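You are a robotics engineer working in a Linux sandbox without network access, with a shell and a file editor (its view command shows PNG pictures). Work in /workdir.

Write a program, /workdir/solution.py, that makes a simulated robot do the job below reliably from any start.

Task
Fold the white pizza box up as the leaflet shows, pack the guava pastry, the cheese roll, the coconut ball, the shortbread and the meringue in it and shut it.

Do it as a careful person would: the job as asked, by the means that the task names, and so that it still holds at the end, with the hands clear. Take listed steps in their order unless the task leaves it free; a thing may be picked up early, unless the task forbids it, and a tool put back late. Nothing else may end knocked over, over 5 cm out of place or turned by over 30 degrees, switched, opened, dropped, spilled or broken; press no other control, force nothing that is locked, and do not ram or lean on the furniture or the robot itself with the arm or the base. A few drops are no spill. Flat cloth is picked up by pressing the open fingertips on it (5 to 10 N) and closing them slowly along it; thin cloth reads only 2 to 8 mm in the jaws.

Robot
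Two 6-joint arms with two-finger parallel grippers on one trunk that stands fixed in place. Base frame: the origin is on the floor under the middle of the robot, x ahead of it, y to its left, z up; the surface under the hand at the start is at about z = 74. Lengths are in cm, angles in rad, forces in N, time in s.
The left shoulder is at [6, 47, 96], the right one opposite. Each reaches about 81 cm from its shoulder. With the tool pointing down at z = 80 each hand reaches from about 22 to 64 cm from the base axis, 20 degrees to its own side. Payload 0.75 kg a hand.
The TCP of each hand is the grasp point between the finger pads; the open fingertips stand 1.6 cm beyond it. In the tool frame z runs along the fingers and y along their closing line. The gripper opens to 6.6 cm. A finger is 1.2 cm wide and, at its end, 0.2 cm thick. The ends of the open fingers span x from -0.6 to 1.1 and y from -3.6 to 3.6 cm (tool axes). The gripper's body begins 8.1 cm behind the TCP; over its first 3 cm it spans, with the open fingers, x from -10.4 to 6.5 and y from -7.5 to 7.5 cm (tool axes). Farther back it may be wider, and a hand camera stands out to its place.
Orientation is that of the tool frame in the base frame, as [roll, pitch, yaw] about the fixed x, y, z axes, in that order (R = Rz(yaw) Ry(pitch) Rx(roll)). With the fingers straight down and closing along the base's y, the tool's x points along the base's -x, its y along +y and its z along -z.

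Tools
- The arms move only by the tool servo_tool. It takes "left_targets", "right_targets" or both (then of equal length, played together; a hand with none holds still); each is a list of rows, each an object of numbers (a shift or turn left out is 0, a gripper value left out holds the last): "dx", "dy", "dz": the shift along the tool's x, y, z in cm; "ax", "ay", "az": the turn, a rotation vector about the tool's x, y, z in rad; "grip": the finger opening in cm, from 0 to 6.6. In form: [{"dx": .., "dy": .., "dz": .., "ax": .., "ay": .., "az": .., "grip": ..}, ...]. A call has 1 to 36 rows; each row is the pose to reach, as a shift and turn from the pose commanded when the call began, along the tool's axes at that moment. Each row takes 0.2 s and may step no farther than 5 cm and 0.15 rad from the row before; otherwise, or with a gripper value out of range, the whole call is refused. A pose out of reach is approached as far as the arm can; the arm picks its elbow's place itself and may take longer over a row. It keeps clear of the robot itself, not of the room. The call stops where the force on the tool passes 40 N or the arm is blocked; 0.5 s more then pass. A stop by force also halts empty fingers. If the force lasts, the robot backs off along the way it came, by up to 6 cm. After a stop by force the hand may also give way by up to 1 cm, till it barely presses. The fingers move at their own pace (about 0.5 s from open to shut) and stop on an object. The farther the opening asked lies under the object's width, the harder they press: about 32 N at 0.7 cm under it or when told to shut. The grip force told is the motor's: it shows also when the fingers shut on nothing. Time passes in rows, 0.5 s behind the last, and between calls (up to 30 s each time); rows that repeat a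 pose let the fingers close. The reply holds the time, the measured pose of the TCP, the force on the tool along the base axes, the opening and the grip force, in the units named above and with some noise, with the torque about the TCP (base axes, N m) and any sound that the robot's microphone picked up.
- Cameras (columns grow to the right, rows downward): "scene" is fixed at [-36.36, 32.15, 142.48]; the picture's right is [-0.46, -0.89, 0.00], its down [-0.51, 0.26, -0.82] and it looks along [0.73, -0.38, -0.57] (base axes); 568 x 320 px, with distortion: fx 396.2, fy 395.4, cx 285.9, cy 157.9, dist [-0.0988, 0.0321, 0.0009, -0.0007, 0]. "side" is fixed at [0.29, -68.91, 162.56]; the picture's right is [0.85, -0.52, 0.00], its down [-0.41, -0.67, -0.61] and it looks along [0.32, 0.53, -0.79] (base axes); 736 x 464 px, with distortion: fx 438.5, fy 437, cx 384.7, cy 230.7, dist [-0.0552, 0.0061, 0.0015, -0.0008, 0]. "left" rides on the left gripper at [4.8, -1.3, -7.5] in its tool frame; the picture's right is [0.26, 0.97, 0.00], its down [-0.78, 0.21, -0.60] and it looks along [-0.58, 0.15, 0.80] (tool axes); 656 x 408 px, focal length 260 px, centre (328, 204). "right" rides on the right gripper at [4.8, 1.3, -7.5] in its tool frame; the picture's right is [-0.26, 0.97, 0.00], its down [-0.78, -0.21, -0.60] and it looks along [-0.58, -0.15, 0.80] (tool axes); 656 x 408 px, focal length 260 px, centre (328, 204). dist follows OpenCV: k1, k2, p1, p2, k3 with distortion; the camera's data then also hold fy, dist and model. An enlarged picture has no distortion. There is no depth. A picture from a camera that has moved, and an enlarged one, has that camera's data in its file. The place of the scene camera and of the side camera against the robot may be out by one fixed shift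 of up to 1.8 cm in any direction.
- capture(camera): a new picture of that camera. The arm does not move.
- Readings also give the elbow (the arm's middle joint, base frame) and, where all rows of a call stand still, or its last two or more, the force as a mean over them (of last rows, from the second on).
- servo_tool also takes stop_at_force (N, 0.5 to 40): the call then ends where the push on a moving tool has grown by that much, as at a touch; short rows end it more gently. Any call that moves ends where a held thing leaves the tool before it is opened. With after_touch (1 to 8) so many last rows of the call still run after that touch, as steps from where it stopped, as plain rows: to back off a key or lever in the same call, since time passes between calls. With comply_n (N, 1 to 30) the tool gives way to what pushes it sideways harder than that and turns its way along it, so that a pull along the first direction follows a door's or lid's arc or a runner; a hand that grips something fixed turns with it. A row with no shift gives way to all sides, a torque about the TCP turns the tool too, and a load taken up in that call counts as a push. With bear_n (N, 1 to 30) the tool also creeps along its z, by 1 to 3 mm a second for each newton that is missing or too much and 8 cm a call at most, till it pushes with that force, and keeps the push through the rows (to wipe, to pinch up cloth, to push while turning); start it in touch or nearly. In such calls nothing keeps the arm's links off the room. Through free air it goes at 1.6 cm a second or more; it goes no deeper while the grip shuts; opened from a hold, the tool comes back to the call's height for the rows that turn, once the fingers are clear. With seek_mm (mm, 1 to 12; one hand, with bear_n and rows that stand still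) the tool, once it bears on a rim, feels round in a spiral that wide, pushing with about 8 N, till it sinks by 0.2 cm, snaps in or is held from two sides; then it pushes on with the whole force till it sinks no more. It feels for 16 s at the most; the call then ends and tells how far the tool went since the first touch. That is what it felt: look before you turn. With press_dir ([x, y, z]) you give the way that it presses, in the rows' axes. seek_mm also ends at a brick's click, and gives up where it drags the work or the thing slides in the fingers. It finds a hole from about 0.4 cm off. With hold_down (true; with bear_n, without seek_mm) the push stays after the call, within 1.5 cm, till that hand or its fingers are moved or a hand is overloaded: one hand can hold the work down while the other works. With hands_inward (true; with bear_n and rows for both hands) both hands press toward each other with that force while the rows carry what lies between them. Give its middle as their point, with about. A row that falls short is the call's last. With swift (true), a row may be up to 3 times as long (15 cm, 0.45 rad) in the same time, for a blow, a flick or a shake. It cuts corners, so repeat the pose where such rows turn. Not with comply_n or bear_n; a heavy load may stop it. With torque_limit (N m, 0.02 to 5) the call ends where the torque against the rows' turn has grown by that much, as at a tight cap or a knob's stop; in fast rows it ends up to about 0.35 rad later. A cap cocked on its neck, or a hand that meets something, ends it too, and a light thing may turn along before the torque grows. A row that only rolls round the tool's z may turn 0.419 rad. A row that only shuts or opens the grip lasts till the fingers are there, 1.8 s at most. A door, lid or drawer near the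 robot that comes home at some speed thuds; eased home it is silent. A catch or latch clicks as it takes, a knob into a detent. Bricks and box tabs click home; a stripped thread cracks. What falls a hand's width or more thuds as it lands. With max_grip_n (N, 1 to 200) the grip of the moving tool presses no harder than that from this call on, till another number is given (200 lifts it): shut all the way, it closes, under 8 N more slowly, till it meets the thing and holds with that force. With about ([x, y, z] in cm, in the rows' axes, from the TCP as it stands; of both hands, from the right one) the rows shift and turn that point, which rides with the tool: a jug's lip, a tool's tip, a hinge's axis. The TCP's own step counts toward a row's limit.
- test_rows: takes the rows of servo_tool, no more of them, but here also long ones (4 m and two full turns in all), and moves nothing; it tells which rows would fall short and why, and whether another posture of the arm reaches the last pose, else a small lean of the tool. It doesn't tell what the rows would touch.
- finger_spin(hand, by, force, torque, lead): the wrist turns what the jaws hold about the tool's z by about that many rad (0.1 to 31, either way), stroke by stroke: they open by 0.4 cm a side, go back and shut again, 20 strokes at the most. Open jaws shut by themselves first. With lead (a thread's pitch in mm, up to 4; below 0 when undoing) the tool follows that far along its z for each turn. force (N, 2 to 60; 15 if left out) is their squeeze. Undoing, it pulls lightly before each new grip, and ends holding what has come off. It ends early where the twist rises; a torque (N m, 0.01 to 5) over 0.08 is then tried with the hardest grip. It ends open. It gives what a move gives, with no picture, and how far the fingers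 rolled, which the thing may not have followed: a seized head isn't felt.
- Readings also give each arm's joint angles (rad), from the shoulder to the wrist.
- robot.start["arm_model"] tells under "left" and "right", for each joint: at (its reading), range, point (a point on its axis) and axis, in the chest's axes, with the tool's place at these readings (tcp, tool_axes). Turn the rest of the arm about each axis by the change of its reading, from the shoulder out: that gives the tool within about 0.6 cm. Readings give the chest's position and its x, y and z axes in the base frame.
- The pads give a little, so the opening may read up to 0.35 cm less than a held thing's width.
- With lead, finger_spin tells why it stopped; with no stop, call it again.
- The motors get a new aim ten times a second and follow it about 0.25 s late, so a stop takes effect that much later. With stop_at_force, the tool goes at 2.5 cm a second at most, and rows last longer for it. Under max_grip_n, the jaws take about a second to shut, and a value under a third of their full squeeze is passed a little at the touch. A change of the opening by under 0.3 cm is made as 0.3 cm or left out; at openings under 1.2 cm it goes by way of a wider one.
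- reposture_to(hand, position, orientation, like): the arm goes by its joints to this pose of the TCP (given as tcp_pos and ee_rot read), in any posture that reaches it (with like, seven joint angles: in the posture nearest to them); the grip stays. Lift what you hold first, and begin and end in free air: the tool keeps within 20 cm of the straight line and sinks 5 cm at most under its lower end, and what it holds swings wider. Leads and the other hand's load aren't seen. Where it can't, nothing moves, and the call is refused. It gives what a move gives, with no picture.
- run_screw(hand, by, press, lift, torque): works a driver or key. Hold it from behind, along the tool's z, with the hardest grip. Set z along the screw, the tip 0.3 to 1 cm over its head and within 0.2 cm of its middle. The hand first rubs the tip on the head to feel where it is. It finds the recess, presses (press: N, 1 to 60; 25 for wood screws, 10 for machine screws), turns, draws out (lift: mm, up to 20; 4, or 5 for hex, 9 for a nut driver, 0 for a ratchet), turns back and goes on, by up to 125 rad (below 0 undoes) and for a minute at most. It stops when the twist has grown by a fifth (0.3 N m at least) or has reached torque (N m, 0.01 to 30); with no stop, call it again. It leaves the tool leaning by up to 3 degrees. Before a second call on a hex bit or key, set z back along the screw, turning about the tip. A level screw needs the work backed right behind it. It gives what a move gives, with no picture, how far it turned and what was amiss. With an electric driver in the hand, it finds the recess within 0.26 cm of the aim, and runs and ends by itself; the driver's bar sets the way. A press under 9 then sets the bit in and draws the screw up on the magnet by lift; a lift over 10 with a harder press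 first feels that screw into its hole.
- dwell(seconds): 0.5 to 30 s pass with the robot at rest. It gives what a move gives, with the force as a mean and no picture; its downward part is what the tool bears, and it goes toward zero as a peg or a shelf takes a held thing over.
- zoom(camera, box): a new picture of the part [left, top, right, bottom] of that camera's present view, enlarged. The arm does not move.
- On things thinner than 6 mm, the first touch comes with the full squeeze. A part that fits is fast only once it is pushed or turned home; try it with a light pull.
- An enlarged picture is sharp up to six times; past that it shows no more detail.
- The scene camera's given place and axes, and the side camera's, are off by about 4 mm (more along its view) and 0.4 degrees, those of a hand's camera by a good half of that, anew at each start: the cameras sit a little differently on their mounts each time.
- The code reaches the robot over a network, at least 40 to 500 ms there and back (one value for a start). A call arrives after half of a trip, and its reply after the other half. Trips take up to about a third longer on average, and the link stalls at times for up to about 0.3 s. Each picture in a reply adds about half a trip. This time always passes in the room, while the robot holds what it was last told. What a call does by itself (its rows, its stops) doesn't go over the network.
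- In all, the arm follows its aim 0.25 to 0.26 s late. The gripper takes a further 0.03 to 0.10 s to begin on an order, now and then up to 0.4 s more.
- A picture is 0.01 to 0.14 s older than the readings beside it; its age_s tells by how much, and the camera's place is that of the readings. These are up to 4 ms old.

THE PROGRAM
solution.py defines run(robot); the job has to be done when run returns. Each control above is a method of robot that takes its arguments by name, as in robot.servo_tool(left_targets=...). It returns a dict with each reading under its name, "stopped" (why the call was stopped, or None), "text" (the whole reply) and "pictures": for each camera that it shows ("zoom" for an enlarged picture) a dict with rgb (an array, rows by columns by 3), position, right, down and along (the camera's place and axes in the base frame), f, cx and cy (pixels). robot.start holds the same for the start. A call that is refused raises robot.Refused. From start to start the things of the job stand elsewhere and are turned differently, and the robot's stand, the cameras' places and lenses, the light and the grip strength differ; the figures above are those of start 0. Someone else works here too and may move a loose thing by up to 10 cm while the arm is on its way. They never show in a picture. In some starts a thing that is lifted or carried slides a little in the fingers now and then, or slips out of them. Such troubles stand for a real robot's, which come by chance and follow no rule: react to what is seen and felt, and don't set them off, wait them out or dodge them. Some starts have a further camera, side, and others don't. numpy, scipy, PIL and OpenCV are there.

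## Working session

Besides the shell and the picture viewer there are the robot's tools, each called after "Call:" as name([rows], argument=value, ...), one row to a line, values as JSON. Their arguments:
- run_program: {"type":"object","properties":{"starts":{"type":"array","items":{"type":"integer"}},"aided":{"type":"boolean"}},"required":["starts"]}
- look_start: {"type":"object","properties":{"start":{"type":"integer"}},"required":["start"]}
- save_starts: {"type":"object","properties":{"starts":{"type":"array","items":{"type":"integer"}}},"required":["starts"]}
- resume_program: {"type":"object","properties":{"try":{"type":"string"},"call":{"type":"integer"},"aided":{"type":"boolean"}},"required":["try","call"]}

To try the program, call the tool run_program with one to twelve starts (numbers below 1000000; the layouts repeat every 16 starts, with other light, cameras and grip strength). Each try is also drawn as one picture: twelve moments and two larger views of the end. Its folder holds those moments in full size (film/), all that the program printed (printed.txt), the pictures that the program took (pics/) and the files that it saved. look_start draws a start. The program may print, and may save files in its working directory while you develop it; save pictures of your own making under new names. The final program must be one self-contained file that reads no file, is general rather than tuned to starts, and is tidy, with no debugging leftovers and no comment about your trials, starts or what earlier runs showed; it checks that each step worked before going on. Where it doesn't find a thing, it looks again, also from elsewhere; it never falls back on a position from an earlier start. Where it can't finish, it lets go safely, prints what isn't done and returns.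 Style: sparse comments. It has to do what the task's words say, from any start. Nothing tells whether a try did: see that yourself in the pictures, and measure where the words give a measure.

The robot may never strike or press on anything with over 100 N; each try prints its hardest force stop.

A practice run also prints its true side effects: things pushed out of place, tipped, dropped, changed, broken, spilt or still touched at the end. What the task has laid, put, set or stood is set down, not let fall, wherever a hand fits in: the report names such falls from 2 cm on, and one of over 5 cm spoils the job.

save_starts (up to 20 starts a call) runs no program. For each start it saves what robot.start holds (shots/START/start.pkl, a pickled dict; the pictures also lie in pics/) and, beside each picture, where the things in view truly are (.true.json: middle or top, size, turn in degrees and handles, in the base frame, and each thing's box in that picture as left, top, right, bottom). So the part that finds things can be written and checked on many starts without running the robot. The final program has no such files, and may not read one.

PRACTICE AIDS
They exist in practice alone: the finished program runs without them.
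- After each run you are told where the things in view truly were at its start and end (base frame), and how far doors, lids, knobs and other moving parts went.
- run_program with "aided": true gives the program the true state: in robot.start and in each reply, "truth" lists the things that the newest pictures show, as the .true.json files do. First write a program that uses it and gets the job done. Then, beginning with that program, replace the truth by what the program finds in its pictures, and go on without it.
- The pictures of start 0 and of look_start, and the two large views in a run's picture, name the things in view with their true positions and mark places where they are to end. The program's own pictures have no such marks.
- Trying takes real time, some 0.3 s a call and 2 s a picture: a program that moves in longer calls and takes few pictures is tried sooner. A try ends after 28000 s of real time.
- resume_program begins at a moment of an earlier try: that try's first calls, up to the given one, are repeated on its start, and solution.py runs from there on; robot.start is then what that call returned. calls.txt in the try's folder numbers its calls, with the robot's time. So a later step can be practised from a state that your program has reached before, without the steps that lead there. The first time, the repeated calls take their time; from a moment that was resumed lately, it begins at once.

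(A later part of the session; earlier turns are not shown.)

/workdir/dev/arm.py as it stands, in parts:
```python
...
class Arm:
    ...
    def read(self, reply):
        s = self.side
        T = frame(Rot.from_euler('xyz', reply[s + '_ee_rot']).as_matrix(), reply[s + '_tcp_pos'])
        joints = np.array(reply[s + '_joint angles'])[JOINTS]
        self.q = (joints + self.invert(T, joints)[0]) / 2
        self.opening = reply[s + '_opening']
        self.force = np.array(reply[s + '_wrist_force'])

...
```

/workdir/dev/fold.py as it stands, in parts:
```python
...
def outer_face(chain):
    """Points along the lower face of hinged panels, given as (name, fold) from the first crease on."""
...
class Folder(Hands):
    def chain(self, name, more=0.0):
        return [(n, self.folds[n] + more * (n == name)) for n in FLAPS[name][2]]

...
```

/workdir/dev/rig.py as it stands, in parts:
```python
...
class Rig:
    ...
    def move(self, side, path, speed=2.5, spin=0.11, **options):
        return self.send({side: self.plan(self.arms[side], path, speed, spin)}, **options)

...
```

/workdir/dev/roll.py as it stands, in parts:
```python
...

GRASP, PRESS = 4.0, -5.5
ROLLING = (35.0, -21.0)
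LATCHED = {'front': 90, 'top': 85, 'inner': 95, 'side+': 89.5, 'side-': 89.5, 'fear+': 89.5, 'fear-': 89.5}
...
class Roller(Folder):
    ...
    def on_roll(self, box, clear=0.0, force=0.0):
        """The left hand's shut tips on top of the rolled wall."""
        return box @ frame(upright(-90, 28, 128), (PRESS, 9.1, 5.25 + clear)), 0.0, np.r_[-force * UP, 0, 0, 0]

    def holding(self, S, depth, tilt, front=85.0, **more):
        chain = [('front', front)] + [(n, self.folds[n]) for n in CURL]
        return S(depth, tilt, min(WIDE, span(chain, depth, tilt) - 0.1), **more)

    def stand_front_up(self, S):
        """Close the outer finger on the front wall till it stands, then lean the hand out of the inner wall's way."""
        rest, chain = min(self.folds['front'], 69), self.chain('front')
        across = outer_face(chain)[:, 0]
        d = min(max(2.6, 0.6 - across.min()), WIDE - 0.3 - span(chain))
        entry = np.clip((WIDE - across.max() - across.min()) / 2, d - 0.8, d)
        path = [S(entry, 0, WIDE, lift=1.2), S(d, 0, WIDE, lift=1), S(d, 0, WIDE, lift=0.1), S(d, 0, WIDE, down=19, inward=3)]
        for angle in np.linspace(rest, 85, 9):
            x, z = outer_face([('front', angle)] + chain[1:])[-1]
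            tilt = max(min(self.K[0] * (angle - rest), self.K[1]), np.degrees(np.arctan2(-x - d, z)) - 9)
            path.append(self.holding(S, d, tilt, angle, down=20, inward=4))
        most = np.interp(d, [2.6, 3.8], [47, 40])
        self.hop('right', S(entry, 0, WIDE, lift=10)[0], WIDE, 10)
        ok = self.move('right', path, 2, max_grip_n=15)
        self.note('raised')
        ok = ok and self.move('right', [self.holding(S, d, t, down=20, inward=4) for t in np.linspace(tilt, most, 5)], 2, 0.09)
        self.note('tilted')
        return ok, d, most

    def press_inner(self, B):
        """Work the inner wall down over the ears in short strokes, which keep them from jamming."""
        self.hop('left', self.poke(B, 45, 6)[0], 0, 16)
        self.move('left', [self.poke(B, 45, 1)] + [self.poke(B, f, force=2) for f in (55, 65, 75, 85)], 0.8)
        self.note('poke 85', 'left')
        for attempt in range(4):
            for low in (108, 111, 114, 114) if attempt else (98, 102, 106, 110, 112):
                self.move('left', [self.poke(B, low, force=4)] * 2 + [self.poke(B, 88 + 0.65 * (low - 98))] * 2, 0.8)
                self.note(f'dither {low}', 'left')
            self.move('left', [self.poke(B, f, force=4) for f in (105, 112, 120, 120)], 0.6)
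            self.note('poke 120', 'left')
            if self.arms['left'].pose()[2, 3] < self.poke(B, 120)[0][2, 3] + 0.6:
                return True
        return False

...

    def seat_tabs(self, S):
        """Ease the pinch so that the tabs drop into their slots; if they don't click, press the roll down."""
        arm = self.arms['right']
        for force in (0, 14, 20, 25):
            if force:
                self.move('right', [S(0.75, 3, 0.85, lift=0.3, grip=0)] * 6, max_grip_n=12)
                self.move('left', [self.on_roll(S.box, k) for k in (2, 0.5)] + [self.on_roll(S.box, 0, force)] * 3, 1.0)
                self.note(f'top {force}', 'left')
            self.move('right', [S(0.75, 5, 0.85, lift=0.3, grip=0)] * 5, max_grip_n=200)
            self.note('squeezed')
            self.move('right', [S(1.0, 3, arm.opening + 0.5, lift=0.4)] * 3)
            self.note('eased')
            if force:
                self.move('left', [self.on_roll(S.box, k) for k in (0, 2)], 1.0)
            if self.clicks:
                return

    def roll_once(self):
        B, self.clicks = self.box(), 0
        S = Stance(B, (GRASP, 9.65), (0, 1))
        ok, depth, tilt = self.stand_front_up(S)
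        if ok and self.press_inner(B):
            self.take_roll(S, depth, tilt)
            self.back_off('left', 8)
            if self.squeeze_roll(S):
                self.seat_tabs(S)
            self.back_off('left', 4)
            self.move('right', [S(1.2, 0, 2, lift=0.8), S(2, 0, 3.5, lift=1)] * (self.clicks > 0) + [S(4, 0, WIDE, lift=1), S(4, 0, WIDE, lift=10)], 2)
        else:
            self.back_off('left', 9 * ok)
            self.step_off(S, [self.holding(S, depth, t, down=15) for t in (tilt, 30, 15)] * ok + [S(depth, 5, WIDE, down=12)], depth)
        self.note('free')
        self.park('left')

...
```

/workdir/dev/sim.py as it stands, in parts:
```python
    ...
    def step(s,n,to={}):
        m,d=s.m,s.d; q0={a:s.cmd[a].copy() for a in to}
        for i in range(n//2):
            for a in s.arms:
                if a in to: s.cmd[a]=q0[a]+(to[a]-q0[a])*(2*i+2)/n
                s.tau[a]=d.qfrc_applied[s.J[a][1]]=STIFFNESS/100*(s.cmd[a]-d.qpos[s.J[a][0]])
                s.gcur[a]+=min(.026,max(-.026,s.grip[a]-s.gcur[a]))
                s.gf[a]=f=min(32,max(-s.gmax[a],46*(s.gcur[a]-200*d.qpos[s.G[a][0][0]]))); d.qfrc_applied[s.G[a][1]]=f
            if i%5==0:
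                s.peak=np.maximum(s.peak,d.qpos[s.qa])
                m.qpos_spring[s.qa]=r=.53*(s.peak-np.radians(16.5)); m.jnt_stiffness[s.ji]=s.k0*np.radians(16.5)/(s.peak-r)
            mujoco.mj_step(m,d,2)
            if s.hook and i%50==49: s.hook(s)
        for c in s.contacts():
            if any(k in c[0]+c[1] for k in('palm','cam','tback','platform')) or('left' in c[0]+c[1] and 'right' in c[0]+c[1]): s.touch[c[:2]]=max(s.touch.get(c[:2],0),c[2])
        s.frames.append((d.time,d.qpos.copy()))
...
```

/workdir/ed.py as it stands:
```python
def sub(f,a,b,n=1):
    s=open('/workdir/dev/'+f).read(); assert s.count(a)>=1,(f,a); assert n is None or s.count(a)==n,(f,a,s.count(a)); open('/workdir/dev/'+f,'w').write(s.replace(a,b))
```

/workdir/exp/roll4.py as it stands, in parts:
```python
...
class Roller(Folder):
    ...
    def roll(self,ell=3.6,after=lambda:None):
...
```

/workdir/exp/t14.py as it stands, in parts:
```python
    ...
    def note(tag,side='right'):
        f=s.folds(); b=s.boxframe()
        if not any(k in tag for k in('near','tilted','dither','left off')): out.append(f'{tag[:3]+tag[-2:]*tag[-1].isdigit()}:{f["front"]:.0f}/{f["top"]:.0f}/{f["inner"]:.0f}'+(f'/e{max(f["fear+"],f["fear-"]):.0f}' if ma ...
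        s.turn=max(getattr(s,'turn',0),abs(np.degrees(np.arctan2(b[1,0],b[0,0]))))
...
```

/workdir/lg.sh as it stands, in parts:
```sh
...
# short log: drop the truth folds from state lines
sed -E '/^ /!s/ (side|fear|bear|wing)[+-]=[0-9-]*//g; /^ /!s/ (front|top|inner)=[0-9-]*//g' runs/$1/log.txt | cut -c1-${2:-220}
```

View /workdir/v.png

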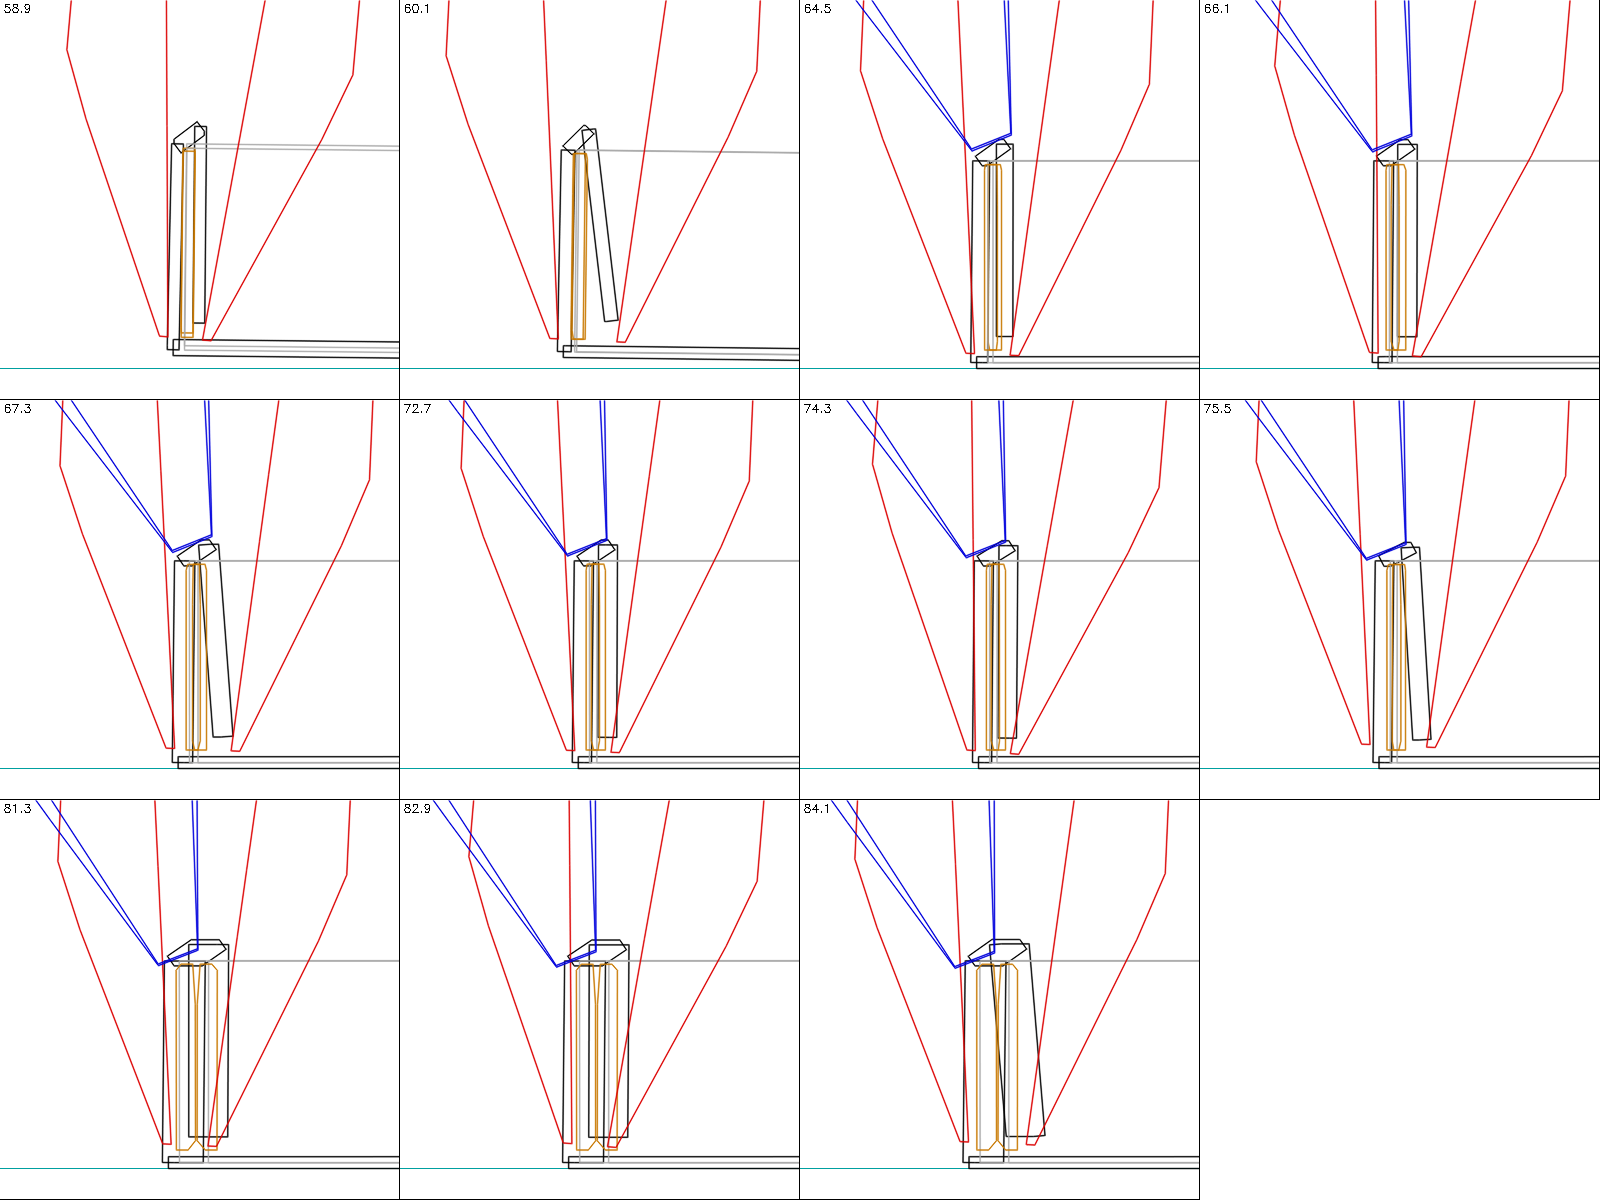

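```bash
cd /workdir; for r in runs/03[4-7]* runs/04[0-5]*; do n=$(grep -E "^(tilt|sweep|flatten|up)" $r/log.txt 2>/dev/null| grep -E " (top|inner)=" | grep -v "front=" | wc -l); [ $n -gt 0 ] && { echo "== $r"; grep -E "^(close|tilt|sweep|flatten)" $r/log.txt | grep -E " (top|inner)=" | grep -v "front=" | sed -E 's/ (side|fear|bear|wing)[+-]=[0-9-]*//g; s/box\([^)]*\)//' | cut -c1-150 | head -14; }; done
```

```text
== runs/037_start3
tilt      #141 t333 r (-0.1 19.5 1.7) (-0.0 13.6 0.2) e(-0.0 -0.0 -0.1) F(3 10 19) w6.08/10  inner=10 top=11
tilt      #150 t354 r (-0.2 19.4 1.6) (-0.1 13.6 0.2) e(-0.2 -0.0 -0.1) F(3 9 16) w5.99/10  inner=9 top=11
tilt      #159 t374 r (-0.3 19.5 1.6) (-0.2 13.8 0.2) e(-0.3 0.1 -0.1) F(3 9 16) w5.89/11  inner=9 top=12
tilt      #160 t376 r (-0.4 18.8 3.1) (-0.3 13.8 0.3) e(-0.3 0.1 -0.1) F(2 7 16) w5.72/6  inner=14 top=24
tilt      #161 t379 r (-0.3 15.8 2.4) (-0.2 13.8 0.3) e(-0.3 -0.7 -1.0) F(1 3 18) w2.94/0  top=6
close     #167 t392 r (-0.1 19.5 -0.0) (-0.0 13.5 0.2) e(-0.0 0.0 -0.1) F(-5 -1 24) w5.97/11  top=6
tilt      #168 t395 r (-0.2 19.0 1.5) (-0.1 13.7 0.3) e(-0.1 0.0 -0.1) F(5 10 14) w5.45/8  inner=7 top=17
tilt      #169 t397 r (-0.2 18.2 2.8) (-0.1 13.8 0.3) e(-0.2 0.1 -0.1) F(3 10 14) w5.02/5  inner=13 top=26
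tilt      #170 t400 r (-0.3 17.2 4.0) (-0.2 13.9 0.3) e(-0.2 0.2 0.0) F(0 7 23) w4.97/4  inner=16 top=41
close     #175 t411 r (-0.1 19.4 0.0) (-0.1 13.2 0.2) e(-0.1 -0.0 -0.1) F(3 10 25) w6.16/5  top=16
tilt      #176 t414 r (-0.2 18.4 2.5) (-0.2 13.3 0.3) e(-0.2 0.0 -0.1) F(4 9 15) w5.64/5  inner=12 top=38
tilt      #177 t417 r (-0.3 16.7 3.9) (-0.2 13.4 0.3) e(-0.3 0.3 -0.1) F(2 7 20) w4.83/6  inner=15 top=60
close     #182 t429 r (-0.1 17.9 -0.0) (-0.1 12.7 0.2) e(-0.1 -0.5 -0.2) F(-1 2 28) w5.18/4  inner=6 top=38
tilt      #183 t432 r (-0.2 15.2 1.3) (-0.1 12.8 0.3) e(-0.2 -0.8 -0.5) F(1 4 14) w2.67/0  inner=14 top=85
== runs/037_start5
tilt      #119 t311 r (-0.1 19.4 1.6) (-0.1 13.7 0.2) e(-0.1 -0.0 -0.1) F(2 8 17) w5.83/12  inner=10 top=10
tilt      #128 t334 r (-0.2 19.2 1.5) (-0.1 14.2 0.3) e(-0.1 0.0 -0.1) F(4 9 14) w5.21/8  inner=8 top=11
tilt      #129 t336 r (-0.3 18.5 2.7) (-0.2 14.2 0.3) e(-0.2 0.1 -0.1) F(3 8 15) w4.92/4  inner=18 top=17
tilt      #130 t338 r (-0.3 17.4 3.9) (-0.1 14.2 0.3) e(-0.2 0.1 0.0) F(0 3 26) w4.79/4  inner=38 top=17
close     #135 t350 r (-0.2 19.4 0.1) (-0.1 13.2 0.2) e(-0.1 -0.1 -0.1) F(1 8 31) w6.21/4  inner=14 top=3
tilt      #136 t352 r (-0.3 18.3 2.5) (-0.2 13.4 0.3) e(-0.2 0.1 -0.1) F(4 9 14) w5.42/6  inner=37 top=15
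tilt      #137 t356 r (-0.3 16.7 3.7) (-0.2 13.6 0.3) e(-0.2 0.3 -0.1) F(4 8 23) w4.62/5  inner=69 top=12
sweep 1.9 133 #141 t370 r (-0.0 13.2 1.2) (-0.0 12.4 0.3) e(-0.0 -0.1 -0.2) F(1 2 20) w1.25/0  inner=145 top=10
close     #148 t386 r (-0.2 13.9 0.0) (-0.2 8.9 0.2) e(-0.2 -0.7 -0.1) F(-2 3 36) w4.94/2  top=5 inner=69
tilt      #154 t401 r (-0.2 13.5 1.7) (-0.2 10.2 0.3) e(-0.2 -0.9 -0.6) F(3 3 10) w3.59/0  top=3 inner=25
close     #163 t431 r (0.1 14.8 0.2) (0.1 9.3 0.2) e(0.1 0.5 -0.0) F(-2 4 26) w5.55/6  inner=25
tilt      #164 t434 r (0.0 12.0 1.4) (0.0 9.4 0.3) e(0.0 -1.0 -0.6) F(3 2 11) w2.75/0  top=3 inner=25
close     #169 t445 r (0.1 14.8 0.2) (0.1 9.0 0.2) e(0.1 0.6 -0.0) F(1 7 26) w5.81/4  inner=25
tilt      #170 t448 r (-0.1 12.1 1.5) (-0.1 9.2 0.3) e(-0.1 -0.9 -0.5) F(3 2 10) w3.14/0  top=3 inner=25
== runs/037_start8
tilt      #111 t274 r (-0.1 19.4 1.6) (-0.1 13.6 0.2) e(-0.1 -0.0 -0.1) F(2 7 21) w5.98/12  inner=10 top=11
tilt      #112 t277 r (-0.1 18.7 3.1) (-0.1 13.6 0.3) e(-0.1 0.1 -0.1) F(3 7 18) w5.81/6  inner=14 top=25
tilt      #113 t279 r (-0.1 16.0 2.7) (-0.0 13.7 0.4) e(0.0 0.0 0.0) F(-0 -1 -1) w3.22/0  top=10 stopped in row 6 (right hand): the held thing left th
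close     #118 t291 r (-0.1 19.5 -0.0) (-0.2 13.2 0.1) e(-0.2 -0.2 -0.2) F(2 6 26) w6.28/6  top=10
tilt      #119 t293 r (-0.2 18.5 2.7) (-0.2 13.0 0.3) e(-0.2 -0.1 -0.1) F(5 8 15) w5.99/7  inner=11 top=30
tilt      #120 t297 r (-0.2 16.5 4.4) (-0.1 12.8 0.3) e(-0.1 -0.1 -0.0) F(3 5 21) w5.49/3  inner=13 top=57
close     #125 t308 r (-0.2 18.8 -0.0) (-0.3 12.7 0.1) e(-0.2 -0.2 -0.2) F(3 8 25) w6.10/7  top=27
tilt      #126 t311 r (-0.2 17.5 2.3) (-0.2 12.7 0.3) e(-0.2 -0.1 -0.2) F(6 9 13) w5.19/4  inner=10 top=56
tilt      #127 t314 r (-0.1 14.2 2.1) (-0.1 12.6 0.3) e(-0.1 -0.7 -0.8) F(6 5 14) w2.35/0  inner=11 top=110
sweep 3.4 133 #131 t328 r (-0.2 12.4 2.0) (-0.2 10.8 0.3) e(-0.2 -0.1 -0.2) F(1 5 18) w2.38/0  inner=8 top=130
flatten 4.7 #135 t340 r (0.0 10.9 1.7) (0.0 9.7 0.4) e(0.0 -0.1 -0.1) F(5 5 14) w1.78/0  inner=9 top=150
close     #142 t355 r (-0.3 14.4 0.1) (-0.3 8.8 0.2) e(-0.3 -0.6 -0.1) F(-0 3 28) w5.63/5  top=85
```

```bash
cd /workdir; python3 - <<'EOF'
from ed import sub
sub('roll.py',"(PRESS, 9.1, 5.25 + clear)), 0.0, np.r_[-force * UP, 0, 0, 0]","(PRESS, 8.95, 5.25 + clear)), 0.0, np.r_[box[:3, :3] @ [0, -0.33, -1] * force, 0, 0, 0]")
sub('roll.py',"                self.move('right', [S(0.75, 3, 0.85, lift=0.3, grip=0)] * 6, max_grip_n=12)\n","")
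sub('roll.py',"for force in (0, 14, 20, 25):","for force in (0, 17, 23, 27):")
sub('roll.py',"S(1.0, 3, arm.opening + 0.5, lift=0.4)","S(1.0, 3, arm.opening + 0.45, lift=0.4)")
EOF
time python3 exp/t14.py "[dict(mu=m,top=4,inner=76,front=44,side=(94,92),strength=st,err=e) for m,st,e in ((.5,{'inner':.85},(0,0,0)),(.6,{'inner':.85,'top':1.15},(0,0,0)),(.45,{'inner':.9,'top':1.1},(0,.25,0)),(.6,{'inner':.8},(0,-.25,0)))]+[dict(mu=m,front=f,side=sd,err=e) for m,f,sd,e in ((.45,44,(94,92),(0,0,0)),(.6,42,(94,92),(0,0,0)),(.5,42,(90,75),(.2,.25,1)),(.6,48,(94,92),(-.2,-.25,-1)))]"
```

```text
[0.5, 4, 76, 44, (94, 92), {'inner': 0.85}, (0, 0, 0)] clicks 0 turn 1  rai:89/3/73 pok85:91/5/75 pok20:89/11/106 reg:89/11/110 pok40:89/14/112 clo:89/16/118 squ:90/11/125 squ:90/10/127 squ:90/10/129 squ:90/10/130 squ:91/9/131 squ:90/11/132 squ:91/11/133 squ:91/12/133 squ:90/15/134 squ:91/16/135 squ:91/17/135 squ:90/25/134 squ:91/46/129 squ:91/50/129 squ:91/51/128 squ:91/52/128 eas:90/45/128 top17:91/57/117 squ:90/61/119 eas:91/62/114 top23:91/68/107 squ:91/69/112 eas:91/67/108 top27:91/67/107 squ:91/69/111 eas:91/68/107 fre:39/30/73
[0.6, 4, 76, 44, (94, 92), {'inner': 0.85, 'top': 1.15}, (0, 0, 0)] clicks 0 turn 1  rai:89/3/73 pok85:93/3/72 pok20:91/8/97 pok20:90/9/103 reg:89/10/109 pok40:89/12/111 clo:90/13/118 squ:90/9/125 squ:90/8/127 squ:90/8/128 squ:90/8/129 squ:91/7/130 squ:90/8/131 squ:91/8/132 squ:91/9/132 squ:90/11/133 squ:91/11/134 squ:91/12/134 squ:90/15/135 squ:91/16/136 squ:91/17/136 squ:91/25/135 squ:91/46/130 squ:91/49/130 squ:91/51/129 squ:91/51/128 eas:91/44/129 top17:91/50/124 squ:91/53/126 eas:91/54/121 top23:91/65/110 squ:91/67/113 eas:91/67/109 top27:91/67/108 squ:91/68/113 eas:91/67/108 fre:39/30/72
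[0.45, 4, 76, 44, (94, 92), {'inner': 0.9, 'top': 1.1}, (0, 0.25, 0)] clicks 0 turn 1  rai:87/3/74 pok85:87/5/80 pok20:88/11/112 reg:88/11/113 pok40:90/13/125 clo:90/16/126 squ:90/20/129 squ:90/18/132 squ:90/28/132 squ:91/42/130 squ:91/50/129 squ:91/51/128 eas:90/45/128 top17:91/52/122 squ:90/55/124 eas:91/56/119 top23:91/67/108 squ:91/68/113 eas:91/67/109 top27:91/67/108 squ:91/68/113 eas:91/67/108 fre:37/29/73
[0.6, 4, 76, 44, (94, 92), {'inner': 0.8}, (0, -0.25, 0)] clicks 0 turn 1  rai:91/3/72 pok85:94/4/72/e104 pok20:92/8/89 pok20:91/10/104 reg:89/11/109 pok40:89/13/111 clo:89/15/118 squ:90/9/126 squ:90/9/128 squ:90/9/129 squ:90/9/130 squ:91/9/131 squ:90/10/132 squ:91/11/133 squ:91/11/133 squ:90/14/134 squ:91/15/135 squ:91/15/135 squ:90/21/134 squ:91/38/133 squ:91/50/129 squ:91/51/128 squ:91/52/128 eas:90/45/128 top17:91/56/119 squ:90/59/121 eas:91/60/116 top23:91/67/108 squ:91/69/112 eas:91/67/109 top27:91/67/107 squ:91/69/111 eas:91/68/107 fre:40/30/73
[0.45, 44, (94, 92), (0, 0, 0)] clicks 1 turn 0  rai:90/68/-0/e114 pok85:91/79/2/e121 pok20:90/101/14 reg:90/101/14 pok40:91/101/29 clo:88/99/50 squ:88/97/63 squ:91/77/91 squ:89/73/104 squ:91/77/104 squ:89/84/97 eas:89/94/85 fre:89/95/85
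[0.6, 42, (94, 92), (0, 0, 0)] clicks 1 turn 0  rai:90/68/-0/e114 pok85:94/72/2/e124 pok20:91/100/15 reg:91/101/15 pok40:91/101/29 clo:89/100/49 squ:88/98/62 squ:91/79/87 squ:89/74/101 squ:91/76/105 squ:89/82/99 eas:89/92/87 fre:89/93/86
[0.5, 42, (90, 75), (0.2, 0.25, 1)] clicks 1 turn 2  rai:85/67/-0/e106 pok85:89/79/2/e120 pok20:87/98/16 reg:88/99/16 pok40:88/99/35 clo:88/99/49 squ:88/98/62 squ:91/78/90 squ:89/74/103 squ:91/77/104 squ:89/83/98 eas:89/93/86 fre:89/94/85
[0.6, 48, (94, 92), (-0.2, -0.25, -1)] clicks 0 turn 0  rai:93/67/-0/e118 pok85:95/69/3/e123 pok20:93/75/7/e127 pok20:92/79/7/e127 pok20:92/81/7/e125 pok20:91/81/8/e120 fre:42/74/1
real	1m0.297s
user	1m53.938s
sys	0m0.210s
```

```bash
cd /workdir; grep -E "^(taken|plan)" runs/050_start3/log.txt | cut -c1-140 | head; sed -n 385,400p runs/050_start3/calls.txt | cut -c1-200; python3 - <<'EOF'
from ed import sub
sub('sim.py',"s.gcur[a]+=min(.026,max(-.026,s.grip[a]-s.gcur[a]))","s.gcur[a]+=min(.026,max(-.026 if s.gmax[a]>=8 else -.004,s.grip[a]-s.gcur[a]))")
s=open('/workdir/dev/roll.py').read()
a=s.index('    def seat_tabs(');b=s.index('    def roll_once(')
s=s[:a]+'''    def seat_tabs(self, S):
        """Pinch and ease so that the tabs drop into their slots; if they don't click, press the roll down as well."""
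        for force in (0, 20, 25, 28):
            if force:
                self.move('left', [self.on_roll(S.box, k) for k in (2, 0.5)] + [self.on_roll(S.box, 0, force)] * 3, 1.0)
                self.note(f'top {force}', 'left')
            for squeeze in (200, 7, 5, 12) if force else (200, 7):
                self.move('right', [S(0.75, 4, 0.85, lift=0.3, grip=0)] * 7, max_grip_n=squeeze)
                self.note(f'squeezed {squeeze}')
                self.move('right', [S(1.0, 3, 1.3, lift=0.4)] * 3)
                self.note('eased')
                if self.clicks:
                    break
            if force:
                self.move('left', [self.on_roll(S.box, k) for k in (0, 2)], 1.0)
            if self.clicks:
                return

'''+s[b:]
open('/workdir/dev/roll.py','w').write(s)
sub('roll.py',"front=85.0, **more","front=STANDING, **more")
sub('roll.py',"np.linspace(rest, 85, 9)","np.linspace(rest, STANDING, 9)")
sub('roll.py',"GRASP, PRESS = 4.0, -5.5\n","GRASP, PRESS, STANDING = 4.0, -5.5, 82.0\n")
sub('roll.py',"    K = (0.6, 25)\n\n".replace('0.6, 25','0.9, 45'),"")
sub('roll.py',"""        for angle in np.linspace(rest, STANDING, 9):
            x, z = outer_face([('front', angle)] + chain[1:])[-1]
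            tilt = max(min(self.K[0] * (angle - rest), self.K[1]), np.degrees(np.arctan2(-x - d, z)) - 9)
            path.append(self.holding(S, d, tilt, angle, down=20, inward=4))
        most = np.interp(d, [2.6, 3.8], [47, 40])
""","""        most = np.interp(d, [2.6, 3.8], [47, 40])
        for angle in np.linspace(rest, STANDING, 9):
            x, z = outer_face([('front', angle)] + chain[1:])[-1]
            tilt = np.clip(0.9 * (angle - rest), np.degrees(np.arctan2(-x - d, z)) - 9, most)
            path.append(self.holding(S, d, tilt, angle, down=20, inward=4))
        path += [self.holding(S, d, t, down=20, inward=4) for t in np.linspace(tilt, most, int((most - tilt) / 9) + 2)[1:]]
""")
sub('roll.py',"""        ok = self.move('right', path, 2, max_grip_n=15)
        self.note('raised')
        ok = ok and self.move('right', [self.holding(S, d, t, down=20, inward=4) for t in np.linspace(tilt, most, 5)], 2, 0.09)
        self.note('tilted')
""","""        ok = self.move('right', path, 2, 0.1, max_grip_n=15)
        self.note('raised')
""")
sub('roll.py','''    def press_inner(self, B):
        """Work the inner wall down over the ears in short strokes, which keep them from jamming."""
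''','''    def press_inner(self, S, depth, tilt):
        """Work the inner wall down over the ears in short strokes; if they jam it, try the front wall at other angles."""
        B = S.box
''')
sub('roll.py','''        for attempt in range(4):
            for low in (108, 111, 114, 114) if attempt else (98, 102, 106, 110, 112):
''','''        for more in (0, -5, 5, -9, 0, 9):
            self.move('right', [self.holding(S, depth, tilt, STANDING + more, down=20, inward=4)])
            for low in (106, 110, 113, 114) if more else (98, 102, 106, 110, 112):
''')
sub('roll.py',"self.press_inner(B)","self.press_inner(S, depth, tilt)")
EOF
time python3 exp/t14.py "[dict(mu=m,top=4,inner=76,front=44,side=(94,92),strength=st,err=e) for m,st,e in ((.5,{'inner':.85},(0,0,0)),(.6,{'inner':.85,'top':1.15},(0,0,0)),(.45,{'inner':.9,'top':1.1},(0,.25,0)),(.6,{'inner':.8},(0,-.25,0)))]+[dict(mu=m,front=f,side=sd,err=e) for m,f,sd,e in ((.6,42,(94,92),(0,.3,0)),(.6,42,(94,92),(0,0,0)),(.5,42,(90,75),(.2,.25,1)),(.6,48,(94,92),(-.2,-.35,-1)))]"
```

```text
plan cheese roll ('left', 0) 408 74 [27.1 -9.4] #385 t998 r (-2.4 -31.2 27.9) (-2.4 -37.7 27.8) e(-0.3 -0.1 -0.1) F(3 0 2) w6.56/0 box(32.3 
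plan shortbread ('left', 10) 270 269 [ 32.7 -10.2] #389 t1006 r (-2.5 -31.2 27.9) (-2.4 -37.8 27.8) e(-0.3 -0.1 -0.1) F(3 1 1) w6.56/0 box(3
taken     #396 t1024 l (21.0 28.3 1.2) (15.9 28.2 1.1) e(0.2 -0.3 0.2) F(-5 4 2) w5.08/3 box(32.3 -12.9 0.0 0.0 0.0) flap=83 front=90 wing-=
plan guava pastry ('left', 31) 328 284 [ 32.6 -17.9] #404 t1037 r (-2.5 -31.2 27.9) (-2.4 -37.8 27.8) e(-0.4 -0.1 -0.1) F(1 -0 -1) w6.56/0 b
plan meringue ('left', 10) 360 -1 [ 27.1 -10.1] #408 t1048 r (-2.5 -31.2 27.9) (-2.4 -37.8 27.8) e(-0.4 -0.1 -0.1) F(0 -0 -1) w6.56/0 box(32
taken     #415 t1064 l (16.0 40.6 0.8) (16.0 36.6 0.8) e(-0.1 -0.2 -0.1) F(-5 2 2) w3.97/4 box(32.3 -12.9 0.0 0.0 0.0) flap=83 wing-=83 wing
plan coconut ball ('left', 31) 280 284 [ 32.4 -17.7] #423 t1077 r (-2.4 -31.4 28.0) (-2.3 -38.0 27.9) e(-0.4 -0.1 -0.1) F(1 -0 -0) w6.56/0 b
plan cheese roll ('left', 18) 584 299 [ 38.8 -10.8] #427 t1091 r (-2.4 -31.4 28.0) (-2.3 -38.0 27.9) e(-0.4 -0.1 -0.1) F(-0 -0 0) w6.56/0 bo
taken     #434 t1110 l (10.6 24.3 0.8) (9.1 26.0 0.8) e(-0.3 -0.1 -0.2) F(2 -1 1) w2.35/4 box(32.3 -12.9 0.0 0.0 0.0) flap=83 front=90 top=8
plan guava pastry ('left', 31) 228 284 [ 32.5 -17.6] #442 t1123 r (-2.4 -31.5 28.0) (-2.3 -38.0 27.9) e(-0.4 -0.1 -0.1) F(1 1 -1) w6.56/0 bo
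385 998.5 s capture
386 1004.6 s servo_tool
387 1004.8 s capture
388 1006.5 s servo_tool
389 1006.7 s capture
390 1014.6 s servo_tool
391 1014.8 s capture
392 1016.5 s servo_tool
393 1016.7 s capture
394 1018.1 s servo_tool
395 1019.9 s servo_tool
396 1024.0 s servo_tool
397 1026.1 s servo_tool
398 1029.0 s servo_tool
399 1029.3 s capture
400 1031.1 s servo_tool
[0.5, 4, 76, 44, (94, 92), {'inner': 0.85}, (0, 0, 0)] clicks 0 turn 1  rai:87/3/74 pok85:90/4/75 pok20:88/11/112 reg:88/11/112 pok40:90/14/124 clo:90/17/125 squ:90/21/128 squ:91/20/131 squ:90/32/130 squ:91/47/129 squ:91/50/129 squ00:91/52/128 eas:90/45/128 squ 7:91/51/128 eas:90/45/128 top20:91/62/112 squ00:90/67/114 eas:91/67/108 squ 7:91/67/113 eas:91/67/108 squ 5:91/67/113 eas:91/67/108 squ12:91/67/113 eas:91/67/110 top25:91/68/107 squ00:91/69/112 eas:91/68/108 squ 7:91/69/112 eas:91/68/107 squ 5:91/68/112 eas:91/68/107 squ12:91/68/112 eas:91/67/109 top28:91/68/108 squ00:91/69/112 eas:91/69/107 squ 7:91/69/111 eas:91/69/107 squ 5:91/69/111 eas:91/69/107 squ12:91/69/112 eas:91/67/109 fre:38/30/73
[0.6, 4, 76, 44, (94, 92), {'inner': 0.85, 'top': 1.15}, (0, 0, 0)] clicks 0 turn 1  rai:87/3/74 pok85:91/3/73 pok20:89/7/100 pok20:84/9/113 reg:84/10/113 pok40:85/10/118 clo:88/10/128 squ:89/7/135 squ:91/12/140 squ:91/27/136 squ:91/44/131 squ:91/49/130 squ00:91/51/128 eas:91/42/130 squ 7:91/46/129 eas:91/42/130 top20:91/53/121 squ00:91/56/124 eas:91/57/118 squ 7:91/61/119 eas:91/62/113 squ 5:91/64/116 eas:91/65/111 squ12:91/67/114 eas:91/67/110 top25:91/67/108 squ00:91/67/113 eas:91/67/109 squ 7:91/67/113 eas:91/67/108 squ 5:91/67/113 eas:91/67/108 squ12:91/67/113 eas:91/67/110 top28:91/67/108 squ00:91/67/113 eas:91/67/108 squ 7:91/67/113 eas:91/67/108 squ 5:91/67/113 eas:91/67/108 squ12:91/67/113 eas:91/67/110 fre:40/30/74
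[0.45, 4, 76, 44, (94, 92), {'inner': 0.9, 'top': 1.1}, (0, 0.25, 0)] clicks 0 turn 1  rai:84/3/75 pok85:84/5/83 pok20:85/11/113 reg:85/11/113 pok40:87/12/123 clo:89/13/128 squ:90/15/136 squ:91/27/135 squ:91/47/129 squ:91/50/129 squ00:91/51/128 eas:91/44/129 squ 7:91/49/128 eas:91/44/129 top20:91/58/116 squ00:90/61/119 eas:91/62/113 squ 7:91/67/113 eas:91/67/109 squ 5:91/67/113 eas:91/67/108 squ12:91/67/113 eas:91/67/110 top25:91/67/108 squ00:91/68/113 eas:91/67/108 squ 7:91/67/113 eas:91/67/108 squ 5:91/67/113 eas:91/67/108 squ12:91/67/113 eas:91/67/109 top28:91/67/108 squ00:91/68/113 eas:91/67/108 squ 7:91/67/113 eas:91/67/108 squ 5:91/67/113 eas:91/67/108 squ12:91/67/113 eas:91/67/109 fre:37/29/73
[0.6, 4, 76, 44, (94, 92), {'inner': 0.8}, (0, -0.25, 0)] clicks 0 turn 2  rai:89/3/72 pok85:93/4/72 pok20:91/9/98 pok20:86/10/111 reg:86/10/112 pok40:88/11/121 clo:90/12/129 squ:90/16/132 squ:91/16/134 squ:90/29/132 squ:91/44/130 squ:91/50/129 squ00:91/51/128 eas:90/45/128 squ 7:91/51/128 eas:90/45/128 top20:91/60/114 squ00:90/64/116 eas:91/66/110 squ 7:91/67/113 eas:91/67/109 squ 5:91/67/113 eas:91/67/109 squ12:91/67/113 eas:91/67/110 top25:91/67/108 squ00:91/68/113 eas:91/67/109 squ 7:91/67/113 eas:91/67/108 squ 5:91/67/113 eas:91/67/108 squ12:91/67/113 eas:91/67/110 top28:91/67/108 squ00:91/68/112 eas:91/67/108 squ 7:91/67/113 eas:91/67/108 squ 5:91/67/113 eas:91/67/108 squ12:91/67/113 eas:91/67/109 fre:39/30/73
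[0.6, 42, (94, 92), (0, 0.3, 0)] clicks 1 turn 0  rai:83/69/0/e105 pok85:89/77/2/e118 pok20:85/96/17 pok20:81/93/17 pok20:86/97/17 reg:87/98/17 pok40:88/99/36 clo:88/99/49 squ:88/98/62 squ:91/79/87 squ:89/74/100 squ:91/76/105 squ00:89/84/97 eas:89/92/87 fre:89/93/86
[0.6, 42, (94, 92), (0, 0, 0)] clicks 1 turn 0  rai:87/69/-0/e110 pok85:92/74/2/e122 pok20:88/99/16 reg:88/99/16 pok40:88/100/33 clo:88/99/49 squ:88/98/62 squ:91/79/87 squ:89/74/100 squ:91/77/104 squ00:89/84/97 eas:89/92/87 fre:89/93/86
[0.5, 42, (90, 75), (0.2, 0.25, 1)] clicks 1 turn 2  rai:83/68/-0/e104 pok85:87/80/3/e118 pok20:85/95/17 pok20:81/93/17 pok20:85/95/18 reg:86/97/18 pok40:88/98/38 clo:88/99/49 squ:88/98/62 squ:91/77/90 squ:89/74/103 squ:91/76/104 squ00:89/84/97 eas:89/93/86 fre:89/94/85
[0.6, 48, (94, 92), (-0.2, -0.35, -1)] clicks 1 turn 1 {('leftpalm', 'rightcam'): np.float64(0.4)} rai:91/67/-0/e115 pok85:94/72/2/e123 pok20:91/80/10/e118 pok20:88/99/16 reg:88/99/16 pok40:88/100/33 clo:88/99/49 squ:89/99/60 squ:91/83/80 squ:88/78/94 squ:90/84/97 squ00:89/88/93 eas:89/92/87 fre:89/93/86
real	1m17.758s
user	2m31.674s
sys	0m0.164s
```

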